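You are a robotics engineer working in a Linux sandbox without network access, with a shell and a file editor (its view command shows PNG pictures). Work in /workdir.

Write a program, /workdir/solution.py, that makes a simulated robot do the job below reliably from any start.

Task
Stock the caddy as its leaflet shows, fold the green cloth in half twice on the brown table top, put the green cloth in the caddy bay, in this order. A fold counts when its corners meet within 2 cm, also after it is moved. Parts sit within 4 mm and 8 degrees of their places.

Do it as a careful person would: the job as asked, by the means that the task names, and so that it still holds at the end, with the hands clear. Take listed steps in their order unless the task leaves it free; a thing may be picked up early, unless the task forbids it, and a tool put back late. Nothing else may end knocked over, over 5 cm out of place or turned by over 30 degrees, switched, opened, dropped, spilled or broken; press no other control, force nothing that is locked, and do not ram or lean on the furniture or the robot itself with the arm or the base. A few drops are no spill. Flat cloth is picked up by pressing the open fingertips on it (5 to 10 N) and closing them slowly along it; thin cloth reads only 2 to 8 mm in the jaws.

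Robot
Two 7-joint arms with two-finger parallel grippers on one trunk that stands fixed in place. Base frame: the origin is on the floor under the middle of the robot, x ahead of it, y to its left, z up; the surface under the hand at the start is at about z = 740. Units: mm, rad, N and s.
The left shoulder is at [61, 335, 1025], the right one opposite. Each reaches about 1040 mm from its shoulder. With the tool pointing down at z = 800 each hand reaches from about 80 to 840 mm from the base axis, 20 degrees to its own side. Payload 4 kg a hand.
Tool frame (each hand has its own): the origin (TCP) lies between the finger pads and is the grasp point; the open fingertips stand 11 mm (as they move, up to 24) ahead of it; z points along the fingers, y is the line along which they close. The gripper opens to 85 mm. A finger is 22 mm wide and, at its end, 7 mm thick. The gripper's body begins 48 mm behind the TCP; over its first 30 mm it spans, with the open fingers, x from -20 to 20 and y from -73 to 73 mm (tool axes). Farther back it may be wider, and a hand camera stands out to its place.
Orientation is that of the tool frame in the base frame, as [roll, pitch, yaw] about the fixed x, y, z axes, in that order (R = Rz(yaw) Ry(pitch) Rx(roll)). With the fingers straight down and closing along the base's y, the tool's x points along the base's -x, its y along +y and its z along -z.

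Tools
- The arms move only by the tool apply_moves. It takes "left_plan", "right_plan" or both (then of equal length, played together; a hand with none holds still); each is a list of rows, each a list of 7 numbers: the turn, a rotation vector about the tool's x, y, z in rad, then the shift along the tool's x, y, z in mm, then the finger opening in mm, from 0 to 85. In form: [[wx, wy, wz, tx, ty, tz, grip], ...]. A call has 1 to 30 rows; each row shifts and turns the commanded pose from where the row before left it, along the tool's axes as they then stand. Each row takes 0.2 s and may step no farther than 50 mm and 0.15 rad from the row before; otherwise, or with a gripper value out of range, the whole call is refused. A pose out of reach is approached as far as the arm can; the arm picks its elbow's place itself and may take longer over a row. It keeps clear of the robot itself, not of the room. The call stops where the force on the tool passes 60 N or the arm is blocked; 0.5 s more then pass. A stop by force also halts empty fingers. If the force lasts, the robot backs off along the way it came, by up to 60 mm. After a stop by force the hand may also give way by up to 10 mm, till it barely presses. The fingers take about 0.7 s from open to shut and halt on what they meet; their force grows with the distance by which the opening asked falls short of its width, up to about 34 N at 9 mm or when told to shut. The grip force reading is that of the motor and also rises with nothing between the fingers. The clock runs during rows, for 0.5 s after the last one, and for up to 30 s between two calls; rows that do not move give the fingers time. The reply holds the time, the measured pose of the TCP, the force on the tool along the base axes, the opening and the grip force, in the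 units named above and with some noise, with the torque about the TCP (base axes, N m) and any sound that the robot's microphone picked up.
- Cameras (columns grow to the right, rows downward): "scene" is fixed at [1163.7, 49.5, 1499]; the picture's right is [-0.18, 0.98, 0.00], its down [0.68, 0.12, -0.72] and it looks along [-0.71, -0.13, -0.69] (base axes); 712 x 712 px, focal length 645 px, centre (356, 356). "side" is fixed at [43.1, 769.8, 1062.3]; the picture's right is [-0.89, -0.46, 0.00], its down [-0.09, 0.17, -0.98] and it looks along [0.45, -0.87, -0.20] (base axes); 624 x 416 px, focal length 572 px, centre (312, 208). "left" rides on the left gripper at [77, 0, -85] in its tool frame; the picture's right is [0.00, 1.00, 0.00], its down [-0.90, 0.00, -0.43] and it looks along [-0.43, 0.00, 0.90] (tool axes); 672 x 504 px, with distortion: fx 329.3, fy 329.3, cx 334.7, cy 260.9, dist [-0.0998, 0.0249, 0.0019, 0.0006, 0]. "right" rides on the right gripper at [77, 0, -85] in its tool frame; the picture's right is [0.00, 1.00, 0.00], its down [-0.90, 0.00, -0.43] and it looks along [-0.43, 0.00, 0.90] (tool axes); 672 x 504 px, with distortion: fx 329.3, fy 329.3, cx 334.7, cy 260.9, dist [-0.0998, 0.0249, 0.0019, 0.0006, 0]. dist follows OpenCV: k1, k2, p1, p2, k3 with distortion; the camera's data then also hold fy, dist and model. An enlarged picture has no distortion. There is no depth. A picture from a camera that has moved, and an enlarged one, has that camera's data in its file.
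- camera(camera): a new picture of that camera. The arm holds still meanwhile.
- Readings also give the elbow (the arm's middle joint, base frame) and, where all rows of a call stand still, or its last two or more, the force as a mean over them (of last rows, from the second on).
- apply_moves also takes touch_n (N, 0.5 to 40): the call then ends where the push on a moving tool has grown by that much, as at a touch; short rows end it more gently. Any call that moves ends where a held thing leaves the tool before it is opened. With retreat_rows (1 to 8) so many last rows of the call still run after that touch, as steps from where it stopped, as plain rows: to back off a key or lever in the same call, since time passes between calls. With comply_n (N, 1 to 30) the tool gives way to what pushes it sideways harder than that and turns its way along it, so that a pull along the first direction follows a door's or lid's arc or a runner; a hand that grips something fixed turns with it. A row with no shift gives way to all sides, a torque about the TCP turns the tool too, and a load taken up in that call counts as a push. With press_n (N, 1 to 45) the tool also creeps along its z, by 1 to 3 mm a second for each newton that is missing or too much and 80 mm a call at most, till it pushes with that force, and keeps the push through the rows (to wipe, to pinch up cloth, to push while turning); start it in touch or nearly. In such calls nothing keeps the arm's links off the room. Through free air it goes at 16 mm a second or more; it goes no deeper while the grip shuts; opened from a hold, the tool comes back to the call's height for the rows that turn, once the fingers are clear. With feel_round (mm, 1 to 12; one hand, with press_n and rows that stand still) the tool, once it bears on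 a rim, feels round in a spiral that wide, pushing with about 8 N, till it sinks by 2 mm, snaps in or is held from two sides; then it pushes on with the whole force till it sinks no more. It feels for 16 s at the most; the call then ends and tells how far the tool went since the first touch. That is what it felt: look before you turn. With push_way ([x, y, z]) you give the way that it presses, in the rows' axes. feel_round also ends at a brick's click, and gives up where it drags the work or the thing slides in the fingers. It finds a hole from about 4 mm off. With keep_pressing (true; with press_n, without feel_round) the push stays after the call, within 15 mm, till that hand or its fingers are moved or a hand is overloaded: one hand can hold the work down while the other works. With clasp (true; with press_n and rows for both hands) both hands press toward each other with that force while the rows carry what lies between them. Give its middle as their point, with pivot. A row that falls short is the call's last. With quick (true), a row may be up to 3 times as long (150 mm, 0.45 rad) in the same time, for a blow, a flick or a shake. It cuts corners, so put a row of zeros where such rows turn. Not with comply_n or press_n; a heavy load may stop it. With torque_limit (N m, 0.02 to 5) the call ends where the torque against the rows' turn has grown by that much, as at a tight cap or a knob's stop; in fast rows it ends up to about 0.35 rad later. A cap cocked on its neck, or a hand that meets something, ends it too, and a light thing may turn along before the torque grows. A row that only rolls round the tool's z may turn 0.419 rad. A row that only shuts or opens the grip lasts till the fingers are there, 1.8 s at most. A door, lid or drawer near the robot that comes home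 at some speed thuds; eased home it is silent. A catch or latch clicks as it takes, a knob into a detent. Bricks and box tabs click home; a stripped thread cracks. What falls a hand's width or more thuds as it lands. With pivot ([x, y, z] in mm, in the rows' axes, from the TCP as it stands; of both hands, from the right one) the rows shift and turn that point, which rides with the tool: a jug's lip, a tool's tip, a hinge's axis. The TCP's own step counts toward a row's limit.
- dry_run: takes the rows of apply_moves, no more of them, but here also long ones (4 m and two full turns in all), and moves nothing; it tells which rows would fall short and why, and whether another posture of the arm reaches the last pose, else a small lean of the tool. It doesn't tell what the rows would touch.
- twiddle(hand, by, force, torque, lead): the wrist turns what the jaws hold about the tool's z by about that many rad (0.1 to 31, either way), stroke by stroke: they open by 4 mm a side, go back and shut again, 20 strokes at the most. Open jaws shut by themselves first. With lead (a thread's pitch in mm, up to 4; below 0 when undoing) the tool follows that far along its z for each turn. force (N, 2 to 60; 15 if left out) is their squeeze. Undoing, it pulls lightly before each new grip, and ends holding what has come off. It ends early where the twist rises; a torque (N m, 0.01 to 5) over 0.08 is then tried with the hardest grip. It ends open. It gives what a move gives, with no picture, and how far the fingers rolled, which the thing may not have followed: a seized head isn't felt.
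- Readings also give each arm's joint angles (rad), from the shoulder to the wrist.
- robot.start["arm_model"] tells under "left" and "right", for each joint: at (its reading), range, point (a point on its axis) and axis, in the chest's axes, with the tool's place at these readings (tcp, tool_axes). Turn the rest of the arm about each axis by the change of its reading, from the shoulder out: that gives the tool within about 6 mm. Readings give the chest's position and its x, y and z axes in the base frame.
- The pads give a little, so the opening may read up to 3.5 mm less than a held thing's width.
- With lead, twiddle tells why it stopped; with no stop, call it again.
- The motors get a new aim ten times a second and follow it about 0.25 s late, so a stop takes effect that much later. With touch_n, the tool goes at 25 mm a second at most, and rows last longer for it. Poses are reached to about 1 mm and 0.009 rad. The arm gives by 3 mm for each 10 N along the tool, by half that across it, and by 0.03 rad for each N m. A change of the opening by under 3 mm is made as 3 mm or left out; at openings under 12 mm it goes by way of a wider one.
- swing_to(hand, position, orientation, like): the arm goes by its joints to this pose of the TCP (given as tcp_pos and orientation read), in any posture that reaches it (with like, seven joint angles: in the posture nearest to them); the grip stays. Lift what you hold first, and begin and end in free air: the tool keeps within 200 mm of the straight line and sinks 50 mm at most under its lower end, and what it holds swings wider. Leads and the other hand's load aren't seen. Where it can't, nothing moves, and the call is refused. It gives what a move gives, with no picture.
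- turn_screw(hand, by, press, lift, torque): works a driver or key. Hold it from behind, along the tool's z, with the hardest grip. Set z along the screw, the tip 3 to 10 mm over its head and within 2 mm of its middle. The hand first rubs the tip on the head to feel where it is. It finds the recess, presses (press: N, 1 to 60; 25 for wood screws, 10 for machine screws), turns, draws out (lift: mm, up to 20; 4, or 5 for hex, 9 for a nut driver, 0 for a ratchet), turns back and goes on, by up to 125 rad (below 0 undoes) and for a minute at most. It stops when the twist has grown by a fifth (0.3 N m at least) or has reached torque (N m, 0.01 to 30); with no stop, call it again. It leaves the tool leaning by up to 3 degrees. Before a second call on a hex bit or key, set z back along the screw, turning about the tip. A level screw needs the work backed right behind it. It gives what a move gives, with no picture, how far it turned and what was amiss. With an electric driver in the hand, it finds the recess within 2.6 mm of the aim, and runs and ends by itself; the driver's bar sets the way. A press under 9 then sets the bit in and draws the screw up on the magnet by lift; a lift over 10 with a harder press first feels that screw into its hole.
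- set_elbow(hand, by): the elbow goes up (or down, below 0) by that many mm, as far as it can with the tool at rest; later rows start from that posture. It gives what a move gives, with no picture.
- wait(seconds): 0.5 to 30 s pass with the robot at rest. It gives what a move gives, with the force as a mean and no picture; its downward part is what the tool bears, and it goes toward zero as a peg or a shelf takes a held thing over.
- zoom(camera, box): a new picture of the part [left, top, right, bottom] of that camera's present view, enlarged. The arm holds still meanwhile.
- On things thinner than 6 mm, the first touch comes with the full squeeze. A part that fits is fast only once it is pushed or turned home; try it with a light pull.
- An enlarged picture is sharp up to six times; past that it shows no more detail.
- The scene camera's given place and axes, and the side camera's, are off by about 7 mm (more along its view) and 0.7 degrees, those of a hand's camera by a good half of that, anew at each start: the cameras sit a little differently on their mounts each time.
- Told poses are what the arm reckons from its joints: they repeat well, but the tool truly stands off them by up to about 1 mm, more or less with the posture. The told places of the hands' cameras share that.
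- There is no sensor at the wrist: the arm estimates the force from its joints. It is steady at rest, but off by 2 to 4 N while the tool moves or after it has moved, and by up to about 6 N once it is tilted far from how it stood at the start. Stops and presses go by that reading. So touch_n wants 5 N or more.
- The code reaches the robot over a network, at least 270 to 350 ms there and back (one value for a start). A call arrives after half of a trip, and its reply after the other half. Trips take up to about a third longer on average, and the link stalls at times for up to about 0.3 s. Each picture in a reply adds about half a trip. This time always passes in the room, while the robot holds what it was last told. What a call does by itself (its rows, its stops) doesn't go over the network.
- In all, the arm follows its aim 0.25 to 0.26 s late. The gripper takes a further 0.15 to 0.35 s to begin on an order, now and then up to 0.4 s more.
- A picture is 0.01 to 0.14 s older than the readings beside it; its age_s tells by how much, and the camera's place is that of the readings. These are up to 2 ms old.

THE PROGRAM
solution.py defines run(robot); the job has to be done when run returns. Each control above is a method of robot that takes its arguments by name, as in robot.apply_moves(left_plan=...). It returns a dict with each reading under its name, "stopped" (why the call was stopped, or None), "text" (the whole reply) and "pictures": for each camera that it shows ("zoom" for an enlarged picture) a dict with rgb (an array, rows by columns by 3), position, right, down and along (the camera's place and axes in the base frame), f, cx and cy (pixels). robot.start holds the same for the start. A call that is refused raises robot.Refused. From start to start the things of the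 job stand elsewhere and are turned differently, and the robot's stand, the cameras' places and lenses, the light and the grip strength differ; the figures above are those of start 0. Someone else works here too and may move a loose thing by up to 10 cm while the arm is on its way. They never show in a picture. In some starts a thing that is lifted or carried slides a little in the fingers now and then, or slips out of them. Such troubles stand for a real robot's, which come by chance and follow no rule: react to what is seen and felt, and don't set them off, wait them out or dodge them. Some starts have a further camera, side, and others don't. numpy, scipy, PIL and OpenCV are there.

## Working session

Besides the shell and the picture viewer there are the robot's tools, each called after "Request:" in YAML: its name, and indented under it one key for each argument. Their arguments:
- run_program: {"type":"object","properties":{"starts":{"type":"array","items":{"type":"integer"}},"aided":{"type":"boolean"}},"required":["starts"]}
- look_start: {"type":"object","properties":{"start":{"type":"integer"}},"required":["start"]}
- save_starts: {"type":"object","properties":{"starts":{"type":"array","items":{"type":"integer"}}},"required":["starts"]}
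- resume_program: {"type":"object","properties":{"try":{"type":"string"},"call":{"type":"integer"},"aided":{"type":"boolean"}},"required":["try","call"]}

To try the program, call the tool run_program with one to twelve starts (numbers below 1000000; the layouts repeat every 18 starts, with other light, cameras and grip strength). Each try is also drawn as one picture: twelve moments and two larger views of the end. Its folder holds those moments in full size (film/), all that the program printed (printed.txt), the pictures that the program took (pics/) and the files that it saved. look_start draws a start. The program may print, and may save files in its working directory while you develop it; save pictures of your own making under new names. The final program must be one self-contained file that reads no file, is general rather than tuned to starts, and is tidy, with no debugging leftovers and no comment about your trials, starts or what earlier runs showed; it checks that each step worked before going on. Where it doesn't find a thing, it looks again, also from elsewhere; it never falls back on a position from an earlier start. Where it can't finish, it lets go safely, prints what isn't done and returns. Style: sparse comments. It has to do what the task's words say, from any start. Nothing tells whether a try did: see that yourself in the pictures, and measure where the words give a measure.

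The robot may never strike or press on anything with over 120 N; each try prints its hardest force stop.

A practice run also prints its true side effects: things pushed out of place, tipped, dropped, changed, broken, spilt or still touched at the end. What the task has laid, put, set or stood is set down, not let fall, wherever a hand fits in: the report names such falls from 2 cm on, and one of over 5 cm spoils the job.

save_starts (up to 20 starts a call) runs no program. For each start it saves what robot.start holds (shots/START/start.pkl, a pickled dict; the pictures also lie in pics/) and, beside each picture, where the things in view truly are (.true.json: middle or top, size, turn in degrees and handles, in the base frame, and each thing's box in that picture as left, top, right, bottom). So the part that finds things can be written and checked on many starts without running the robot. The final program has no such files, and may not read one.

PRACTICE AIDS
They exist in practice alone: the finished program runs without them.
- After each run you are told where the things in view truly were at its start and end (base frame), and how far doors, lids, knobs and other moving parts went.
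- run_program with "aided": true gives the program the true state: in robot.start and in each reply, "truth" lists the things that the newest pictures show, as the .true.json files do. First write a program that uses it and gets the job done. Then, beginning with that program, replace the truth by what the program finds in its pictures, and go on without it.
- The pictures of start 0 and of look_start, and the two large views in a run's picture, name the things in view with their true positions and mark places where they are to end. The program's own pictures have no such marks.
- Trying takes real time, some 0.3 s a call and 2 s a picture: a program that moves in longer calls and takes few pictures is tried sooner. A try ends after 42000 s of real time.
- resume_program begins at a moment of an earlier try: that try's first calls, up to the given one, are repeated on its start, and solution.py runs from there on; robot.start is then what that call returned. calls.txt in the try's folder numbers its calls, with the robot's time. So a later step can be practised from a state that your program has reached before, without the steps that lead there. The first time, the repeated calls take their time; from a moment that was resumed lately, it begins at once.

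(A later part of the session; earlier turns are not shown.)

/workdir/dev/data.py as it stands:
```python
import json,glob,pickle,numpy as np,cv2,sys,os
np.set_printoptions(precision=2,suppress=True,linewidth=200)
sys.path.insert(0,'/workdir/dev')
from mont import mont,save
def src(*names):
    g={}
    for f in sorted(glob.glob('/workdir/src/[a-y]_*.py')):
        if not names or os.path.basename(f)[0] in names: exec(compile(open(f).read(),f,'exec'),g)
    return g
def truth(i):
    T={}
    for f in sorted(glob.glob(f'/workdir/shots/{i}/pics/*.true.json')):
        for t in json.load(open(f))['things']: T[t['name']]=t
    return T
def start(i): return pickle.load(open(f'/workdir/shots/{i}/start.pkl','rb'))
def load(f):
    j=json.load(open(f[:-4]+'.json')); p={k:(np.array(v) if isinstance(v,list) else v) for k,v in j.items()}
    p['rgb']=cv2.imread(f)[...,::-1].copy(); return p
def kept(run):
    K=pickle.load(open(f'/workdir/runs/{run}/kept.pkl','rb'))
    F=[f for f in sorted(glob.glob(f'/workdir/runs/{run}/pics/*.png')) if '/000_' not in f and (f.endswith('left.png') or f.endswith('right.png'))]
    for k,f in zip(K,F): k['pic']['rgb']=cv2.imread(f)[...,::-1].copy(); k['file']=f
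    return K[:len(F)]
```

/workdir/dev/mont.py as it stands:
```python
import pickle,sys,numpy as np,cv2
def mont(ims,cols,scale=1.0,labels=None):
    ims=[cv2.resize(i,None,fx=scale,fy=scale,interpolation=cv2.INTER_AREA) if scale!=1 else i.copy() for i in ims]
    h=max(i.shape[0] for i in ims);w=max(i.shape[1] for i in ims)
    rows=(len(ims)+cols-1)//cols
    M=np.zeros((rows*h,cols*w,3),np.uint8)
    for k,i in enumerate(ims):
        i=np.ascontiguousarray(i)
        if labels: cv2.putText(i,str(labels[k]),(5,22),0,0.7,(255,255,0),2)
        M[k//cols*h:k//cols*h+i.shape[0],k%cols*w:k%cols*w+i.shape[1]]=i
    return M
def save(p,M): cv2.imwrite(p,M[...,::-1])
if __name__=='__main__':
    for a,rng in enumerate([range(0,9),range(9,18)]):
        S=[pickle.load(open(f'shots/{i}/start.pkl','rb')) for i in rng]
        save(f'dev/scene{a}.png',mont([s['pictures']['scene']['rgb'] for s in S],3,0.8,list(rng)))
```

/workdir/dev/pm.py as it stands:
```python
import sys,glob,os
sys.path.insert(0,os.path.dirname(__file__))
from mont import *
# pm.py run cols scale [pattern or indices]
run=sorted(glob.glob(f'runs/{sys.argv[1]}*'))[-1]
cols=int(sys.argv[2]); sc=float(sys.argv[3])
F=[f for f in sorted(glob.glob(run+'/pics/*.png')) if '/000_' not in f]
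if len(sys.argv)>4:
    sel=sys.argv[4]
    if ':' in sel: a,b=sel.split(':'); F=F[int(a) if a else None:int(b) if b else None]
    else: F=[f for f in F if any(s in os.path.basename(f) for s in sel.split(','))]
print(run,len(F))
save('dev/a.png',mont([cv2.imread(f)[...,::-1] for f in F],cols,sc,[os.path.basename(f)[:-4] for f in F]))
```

```bash
cd /workdir; cat dev/r055.txt | cut -c1-260 | head -90; python3 dev/pm.py 055_start509 6 0.45 3:39; cp dev/a.png dev/b.png; python3 dev/pm.py 055_start503 6 0.45 3:33; cat dev/t73.py
```

```text
498 587 -319 -94 464 -250 767 458 -316 800 455 -373 779 726 -258 750 717 -260 754 724 -258 747 719 -257 748
499 600 -366 -93 476 -299 767 473 -366 800 470 -422 779 736 -298 749 726 -302 752 730 -300 747 725 -300 749
500 668 -266 -90 541 -205 767 540 -273 800 540 -329 779 801 -196 750 794 -200 752 792 -193 747 793 -197 748
501 568 -255 90 695 -316 767 695 -250 800 696 -194 779 627 -182 750 619 -188 752 621 -186 747 618 -187 748
502 568 -298 -94 444 -230 767 440 -297 800 437 -353 779 703 -231 750 693 -235 752 698 -230 747 694 -232 749
503 545 -368 -89 417 -310 767 417 -376 800 418 -432 779 676 -291 748 668 -298 752 667 -294 747 664 -295 748
504 570 -308 -90 443 -250 767 443 -315 800 444 -371 779 703 -233 749 692 -238 753 697 -234 747 692 -233 748
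505 617 -214 -86 486 -164 767 491 -228 800 495 -284 779 741 -134 751 731 -139 752 735 -135 747 734 -135 749
506 559 -338 87 683 -406 767 686 -339 800 689 -284 779 625 -268 747 615 -272 752 617 -268 747 609 -269 749
507 586 -272 98 720 -314 767 711 -249 800 704 -193 779 636 -191 747 629 -195 751 628 -191 747 622 -192 749
508 513 -364 -91 386 -301 767 385 -367 800 384 -424 779 643 -287 750 635 -293 752 641 -290 747 638 -292 749
509 610 -221 -94 486 -153 767 482 -219 800 478 -276 779 747 -160 747 739 -162 753 738 -159 747 736 -161 749
runs/055_start509 36
runs/055_start503 30
import sys; sys.path.insert(0,'dev')
from data import *
g=src(); g['note']=lambda *a:None; globals().update(g)
ims=[];lab=[]
for r in sorted(glob.glob(f'runs/{sys.argv[1]}_*')):
    f=sorted(glob.glob(r+'/pics/*right.png'))[-1]
    v=View(load(f),None,85)
    cells=grid((300,-600),(900,0),3,752); gr=largest((v.sample(cells,v.tone('green'))*v.shows(cells))>0.5); M=cells[gr>0].mean(0)
    a,b=np.meshgrid(np.arange(120,-120,-0.55),np.arange(120,-120,-0.55),indexing='ij')
    im=v.sample(at(M,752)-a[...,None]*Y+b[...,None]*X).astype(np.uint8).copy()
    cv2.line(im,(5,425),(41,425),(255,255,0),2)
    ims.append(im); lab.append(r[-3:])
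save('dev/a.png',mont(ims,4,1,lab))
```

View /workdir/dev/b.png

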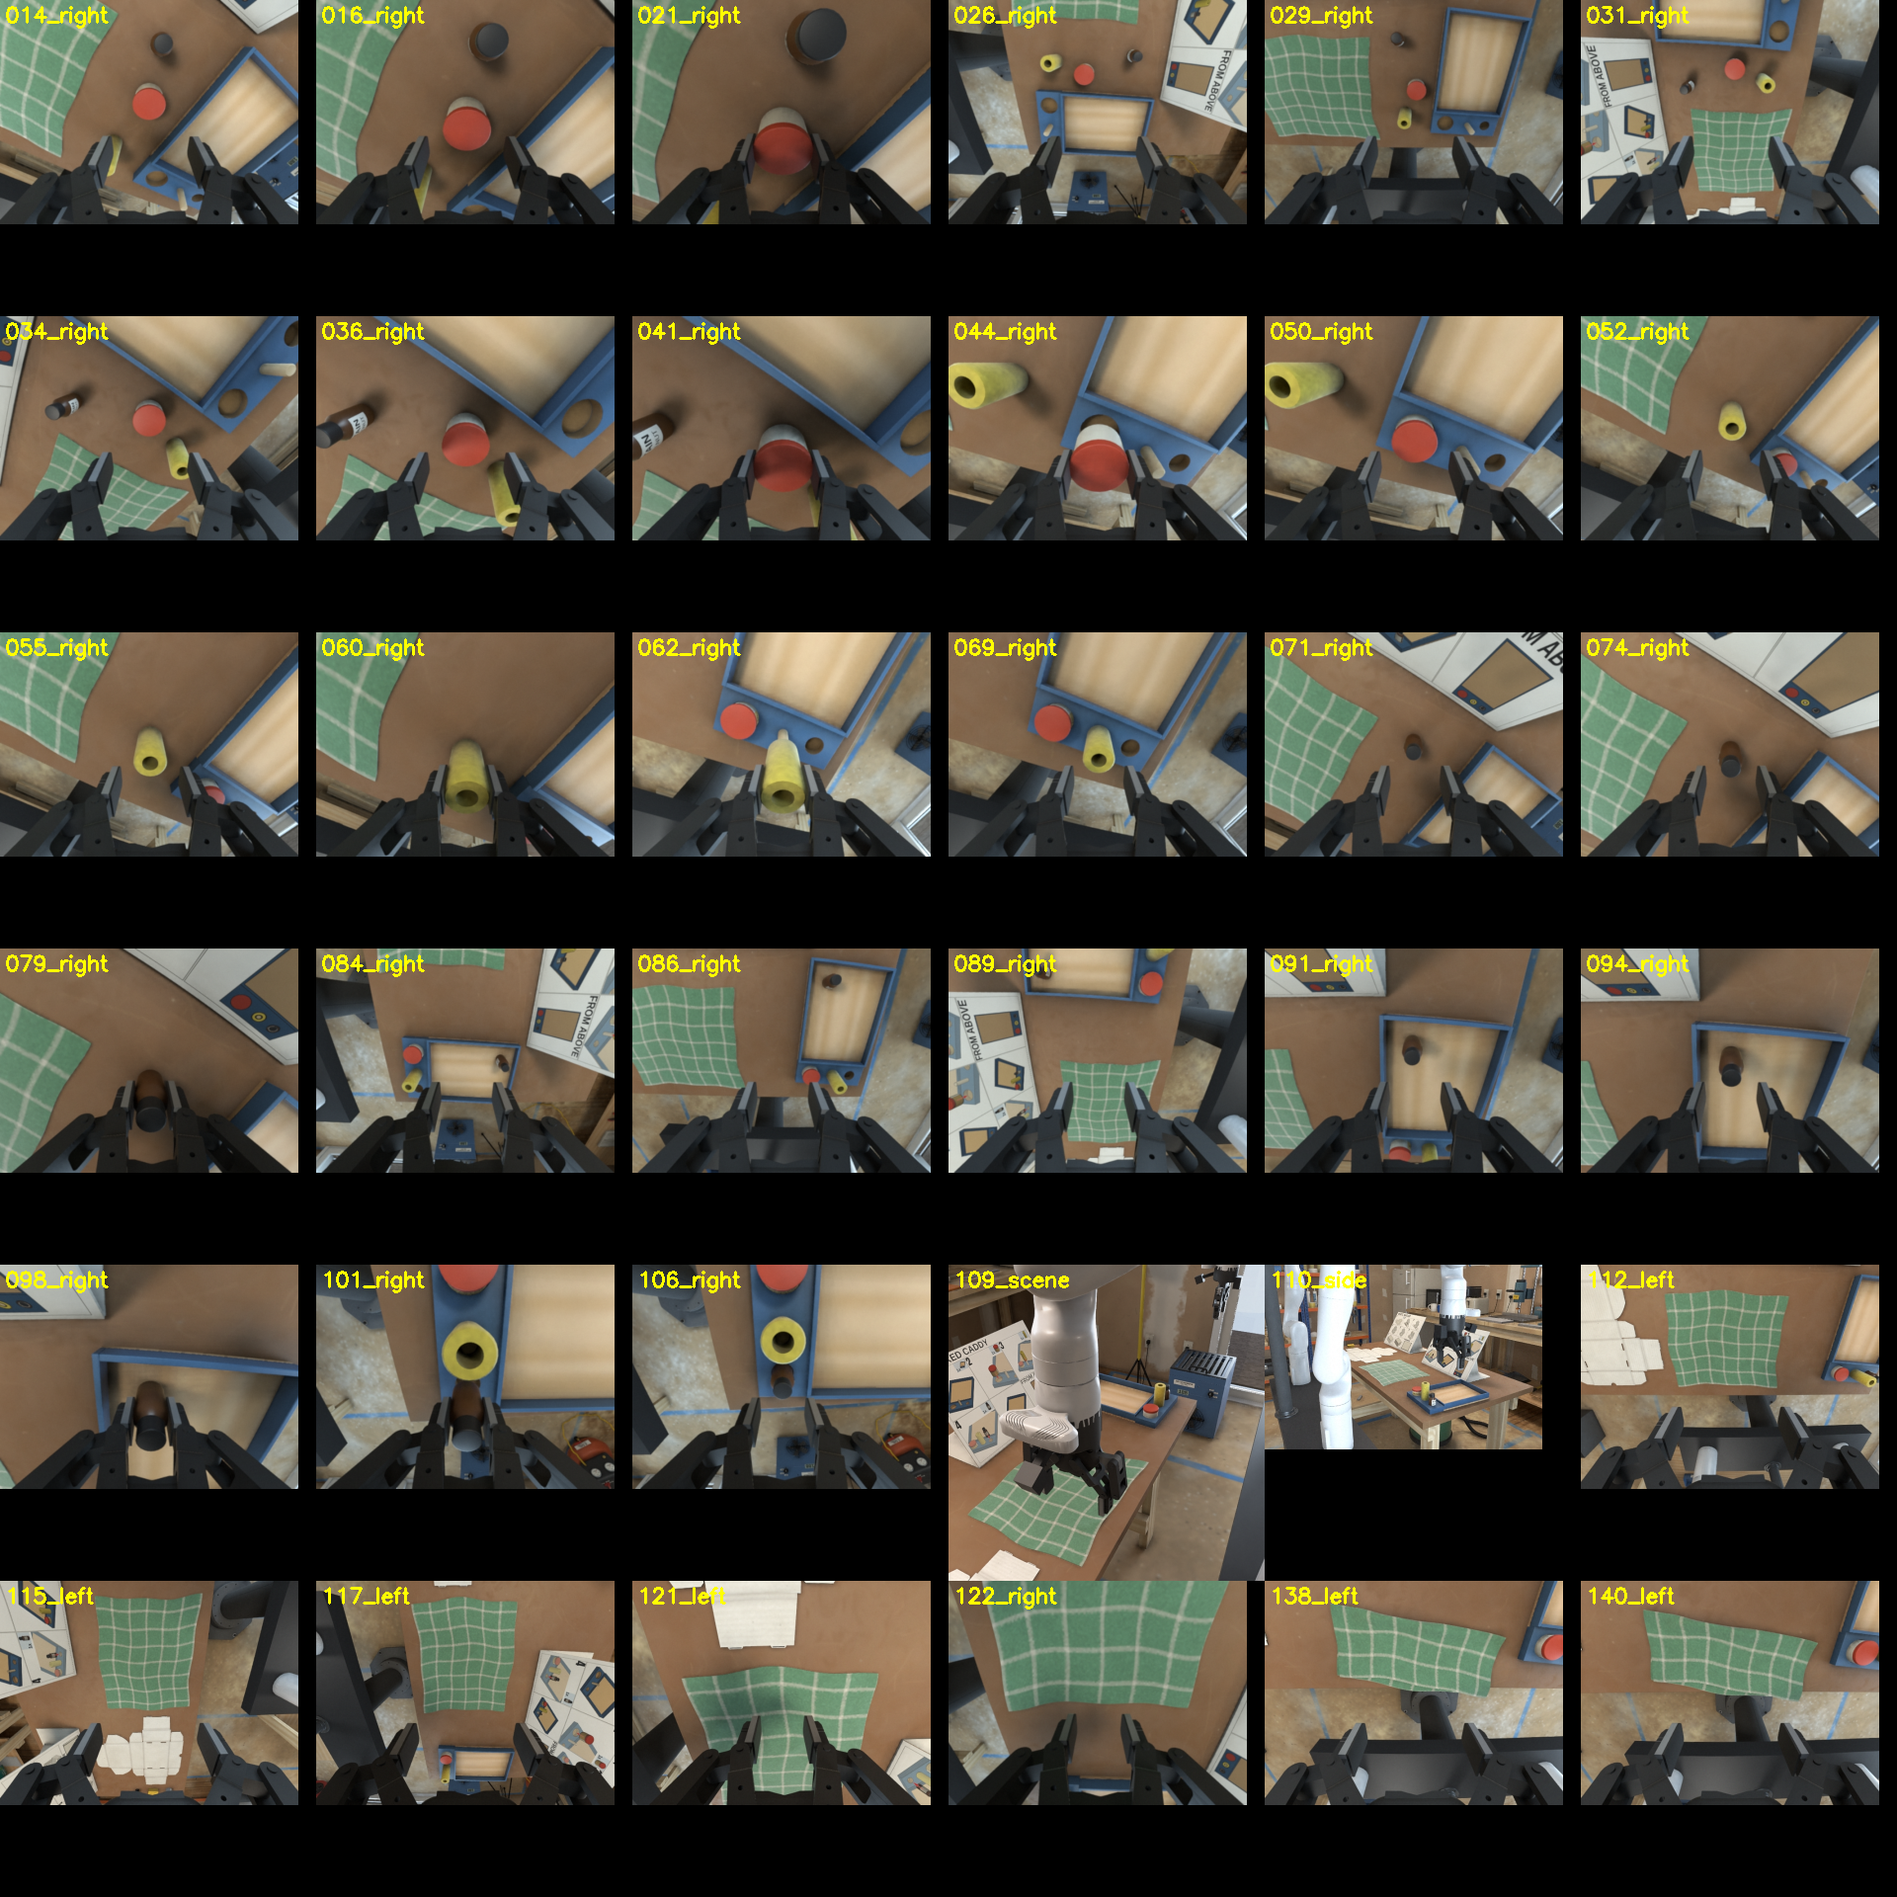

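View /workdir/dev/a.png

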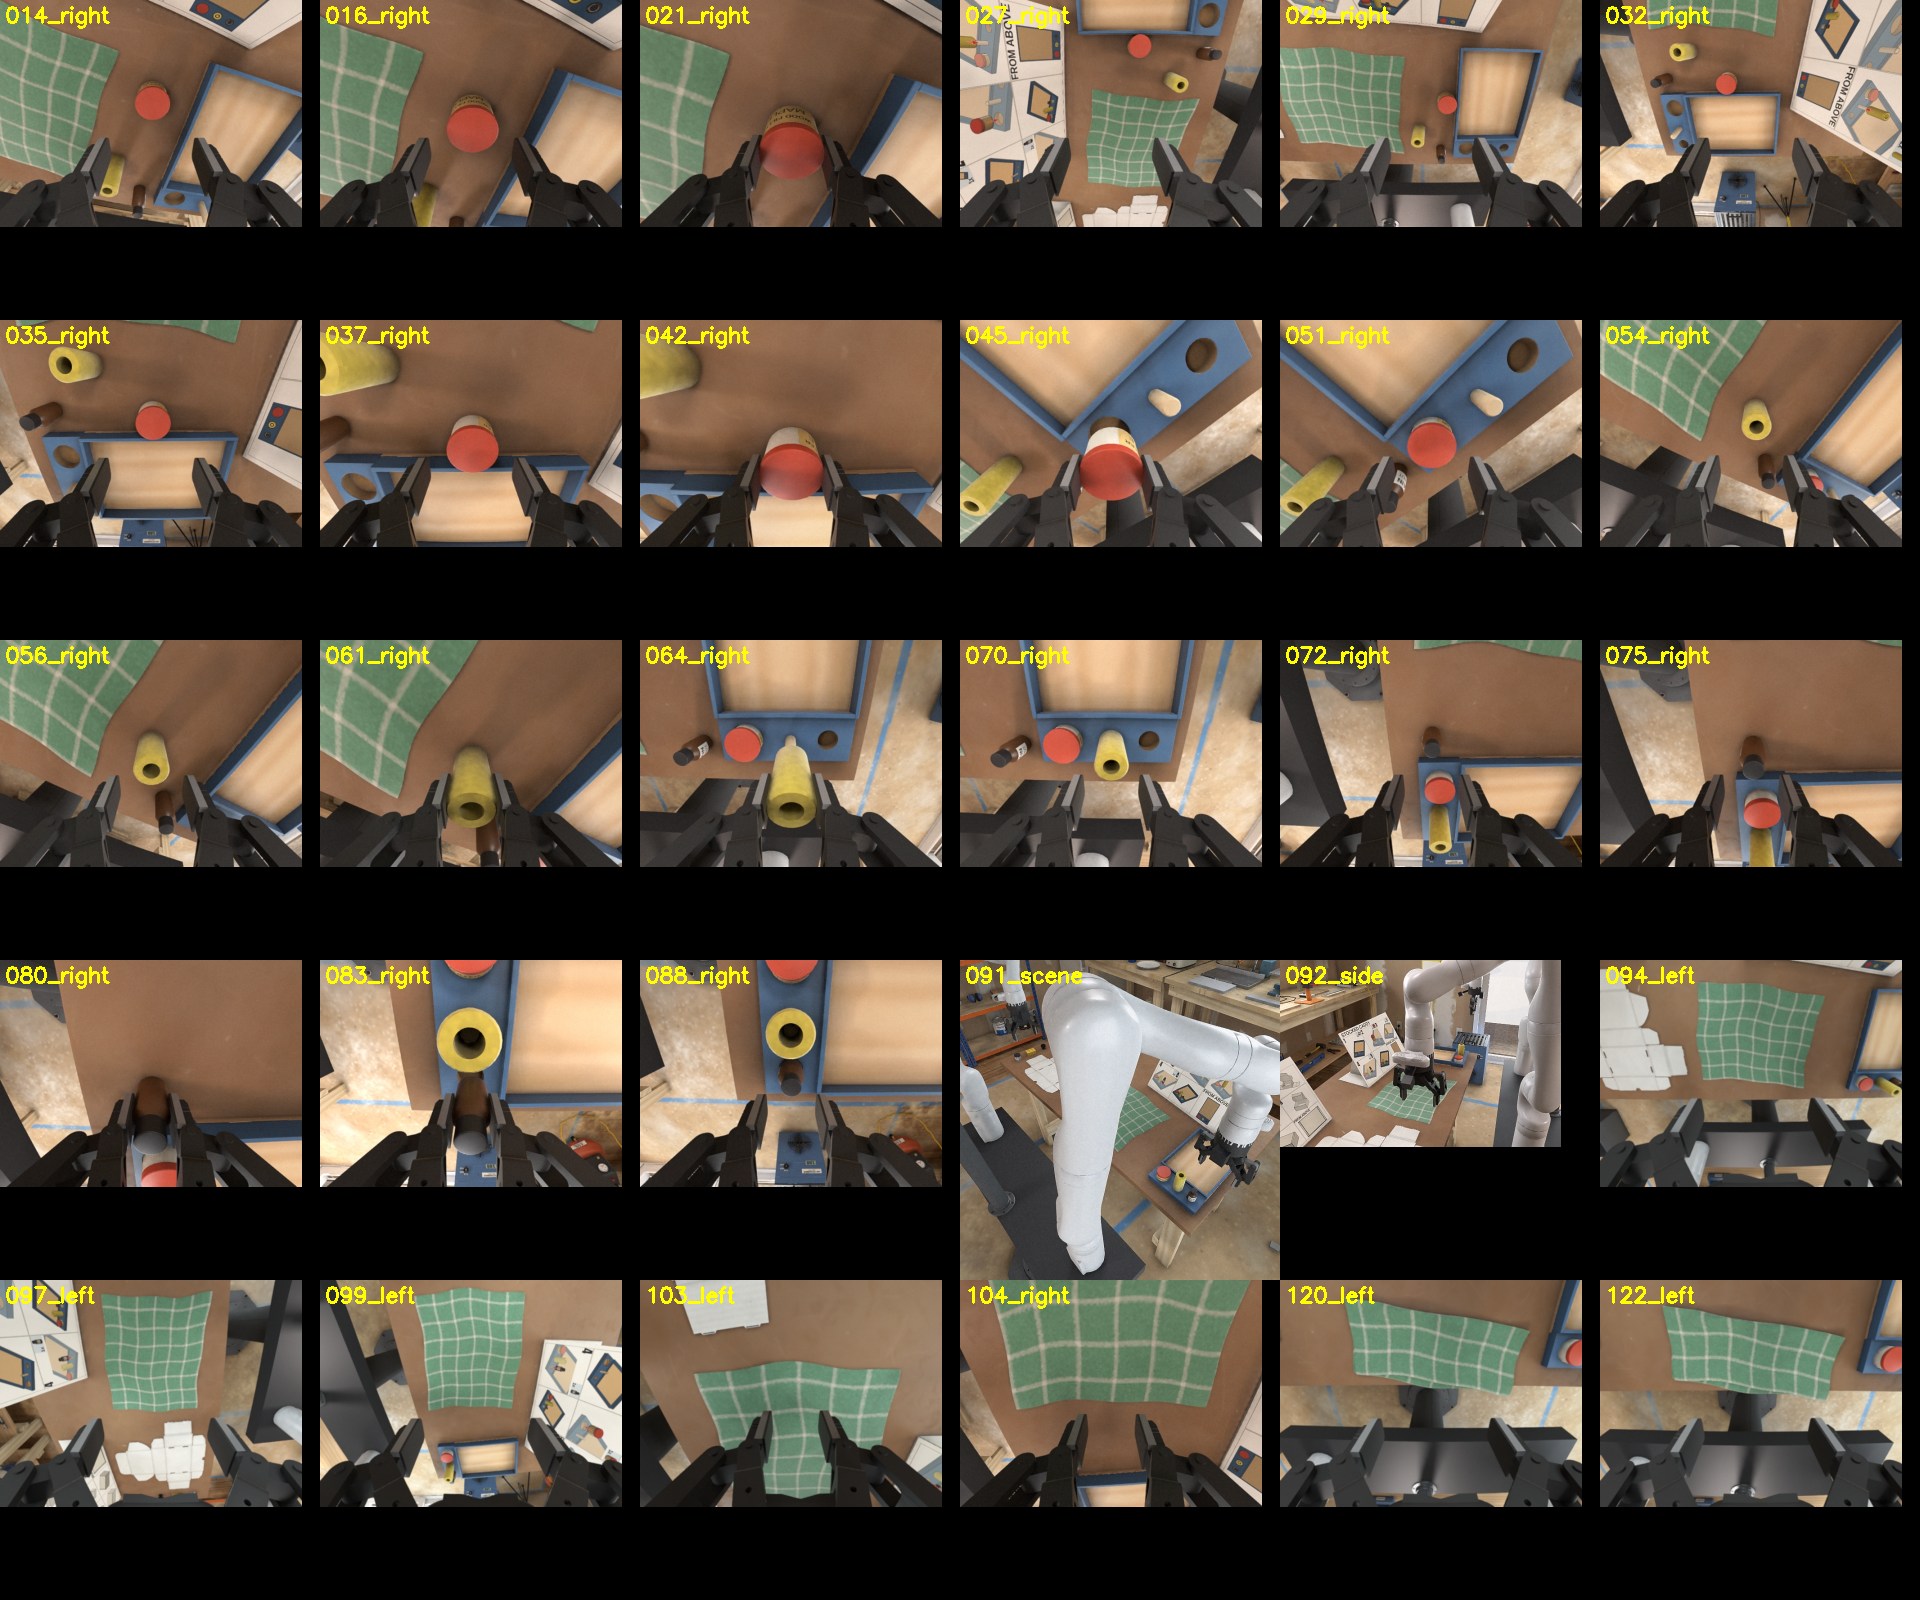

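```bash
cd /workdir; for s in 503 509; do echo == $s; sed -n 19,27p runs/055_start$s/calls.txt | cut -c1-330; done; echo; sed -n 78,85p runs/055_start509/calls.txt | cut -c1-330; ls runs/055_start509; grep -il "stopped\|left the" runs/055_start*/calls.txt; python3 dev/t73.py 055
```

```text
== 503
19 49.8 s apply_moves
20 50.2 s camera
21 54.1 s apply_moves
22 54.4 s camera
23 58.3 s apply_moves
24 58.6 s camera
25 69.2 s apply_moves
26 69.5 s camera
27 71.0 s apply_moves
== 509
19 49.9 s apply_moves
20 50.2 s camera
21 54.1 s apply_moves
22 54.4 s camera
23 58.3 s apply_moves
24 58.6 s camera
25 62.8 s apply_moves
26 63.2 s camera
27 64.7 s apply_moves

78 148.4 s camera
79 154.2 s apply_moves
80 154.6 s camera
81 155.8 s apply_moves
82 157.9 s apply_moves
83 159.3 s apply_moves
84 160.6 s apply_moves
85 160.9 s camera
calls.txt
film
film.png
pics
printed.txt
solution.py
```

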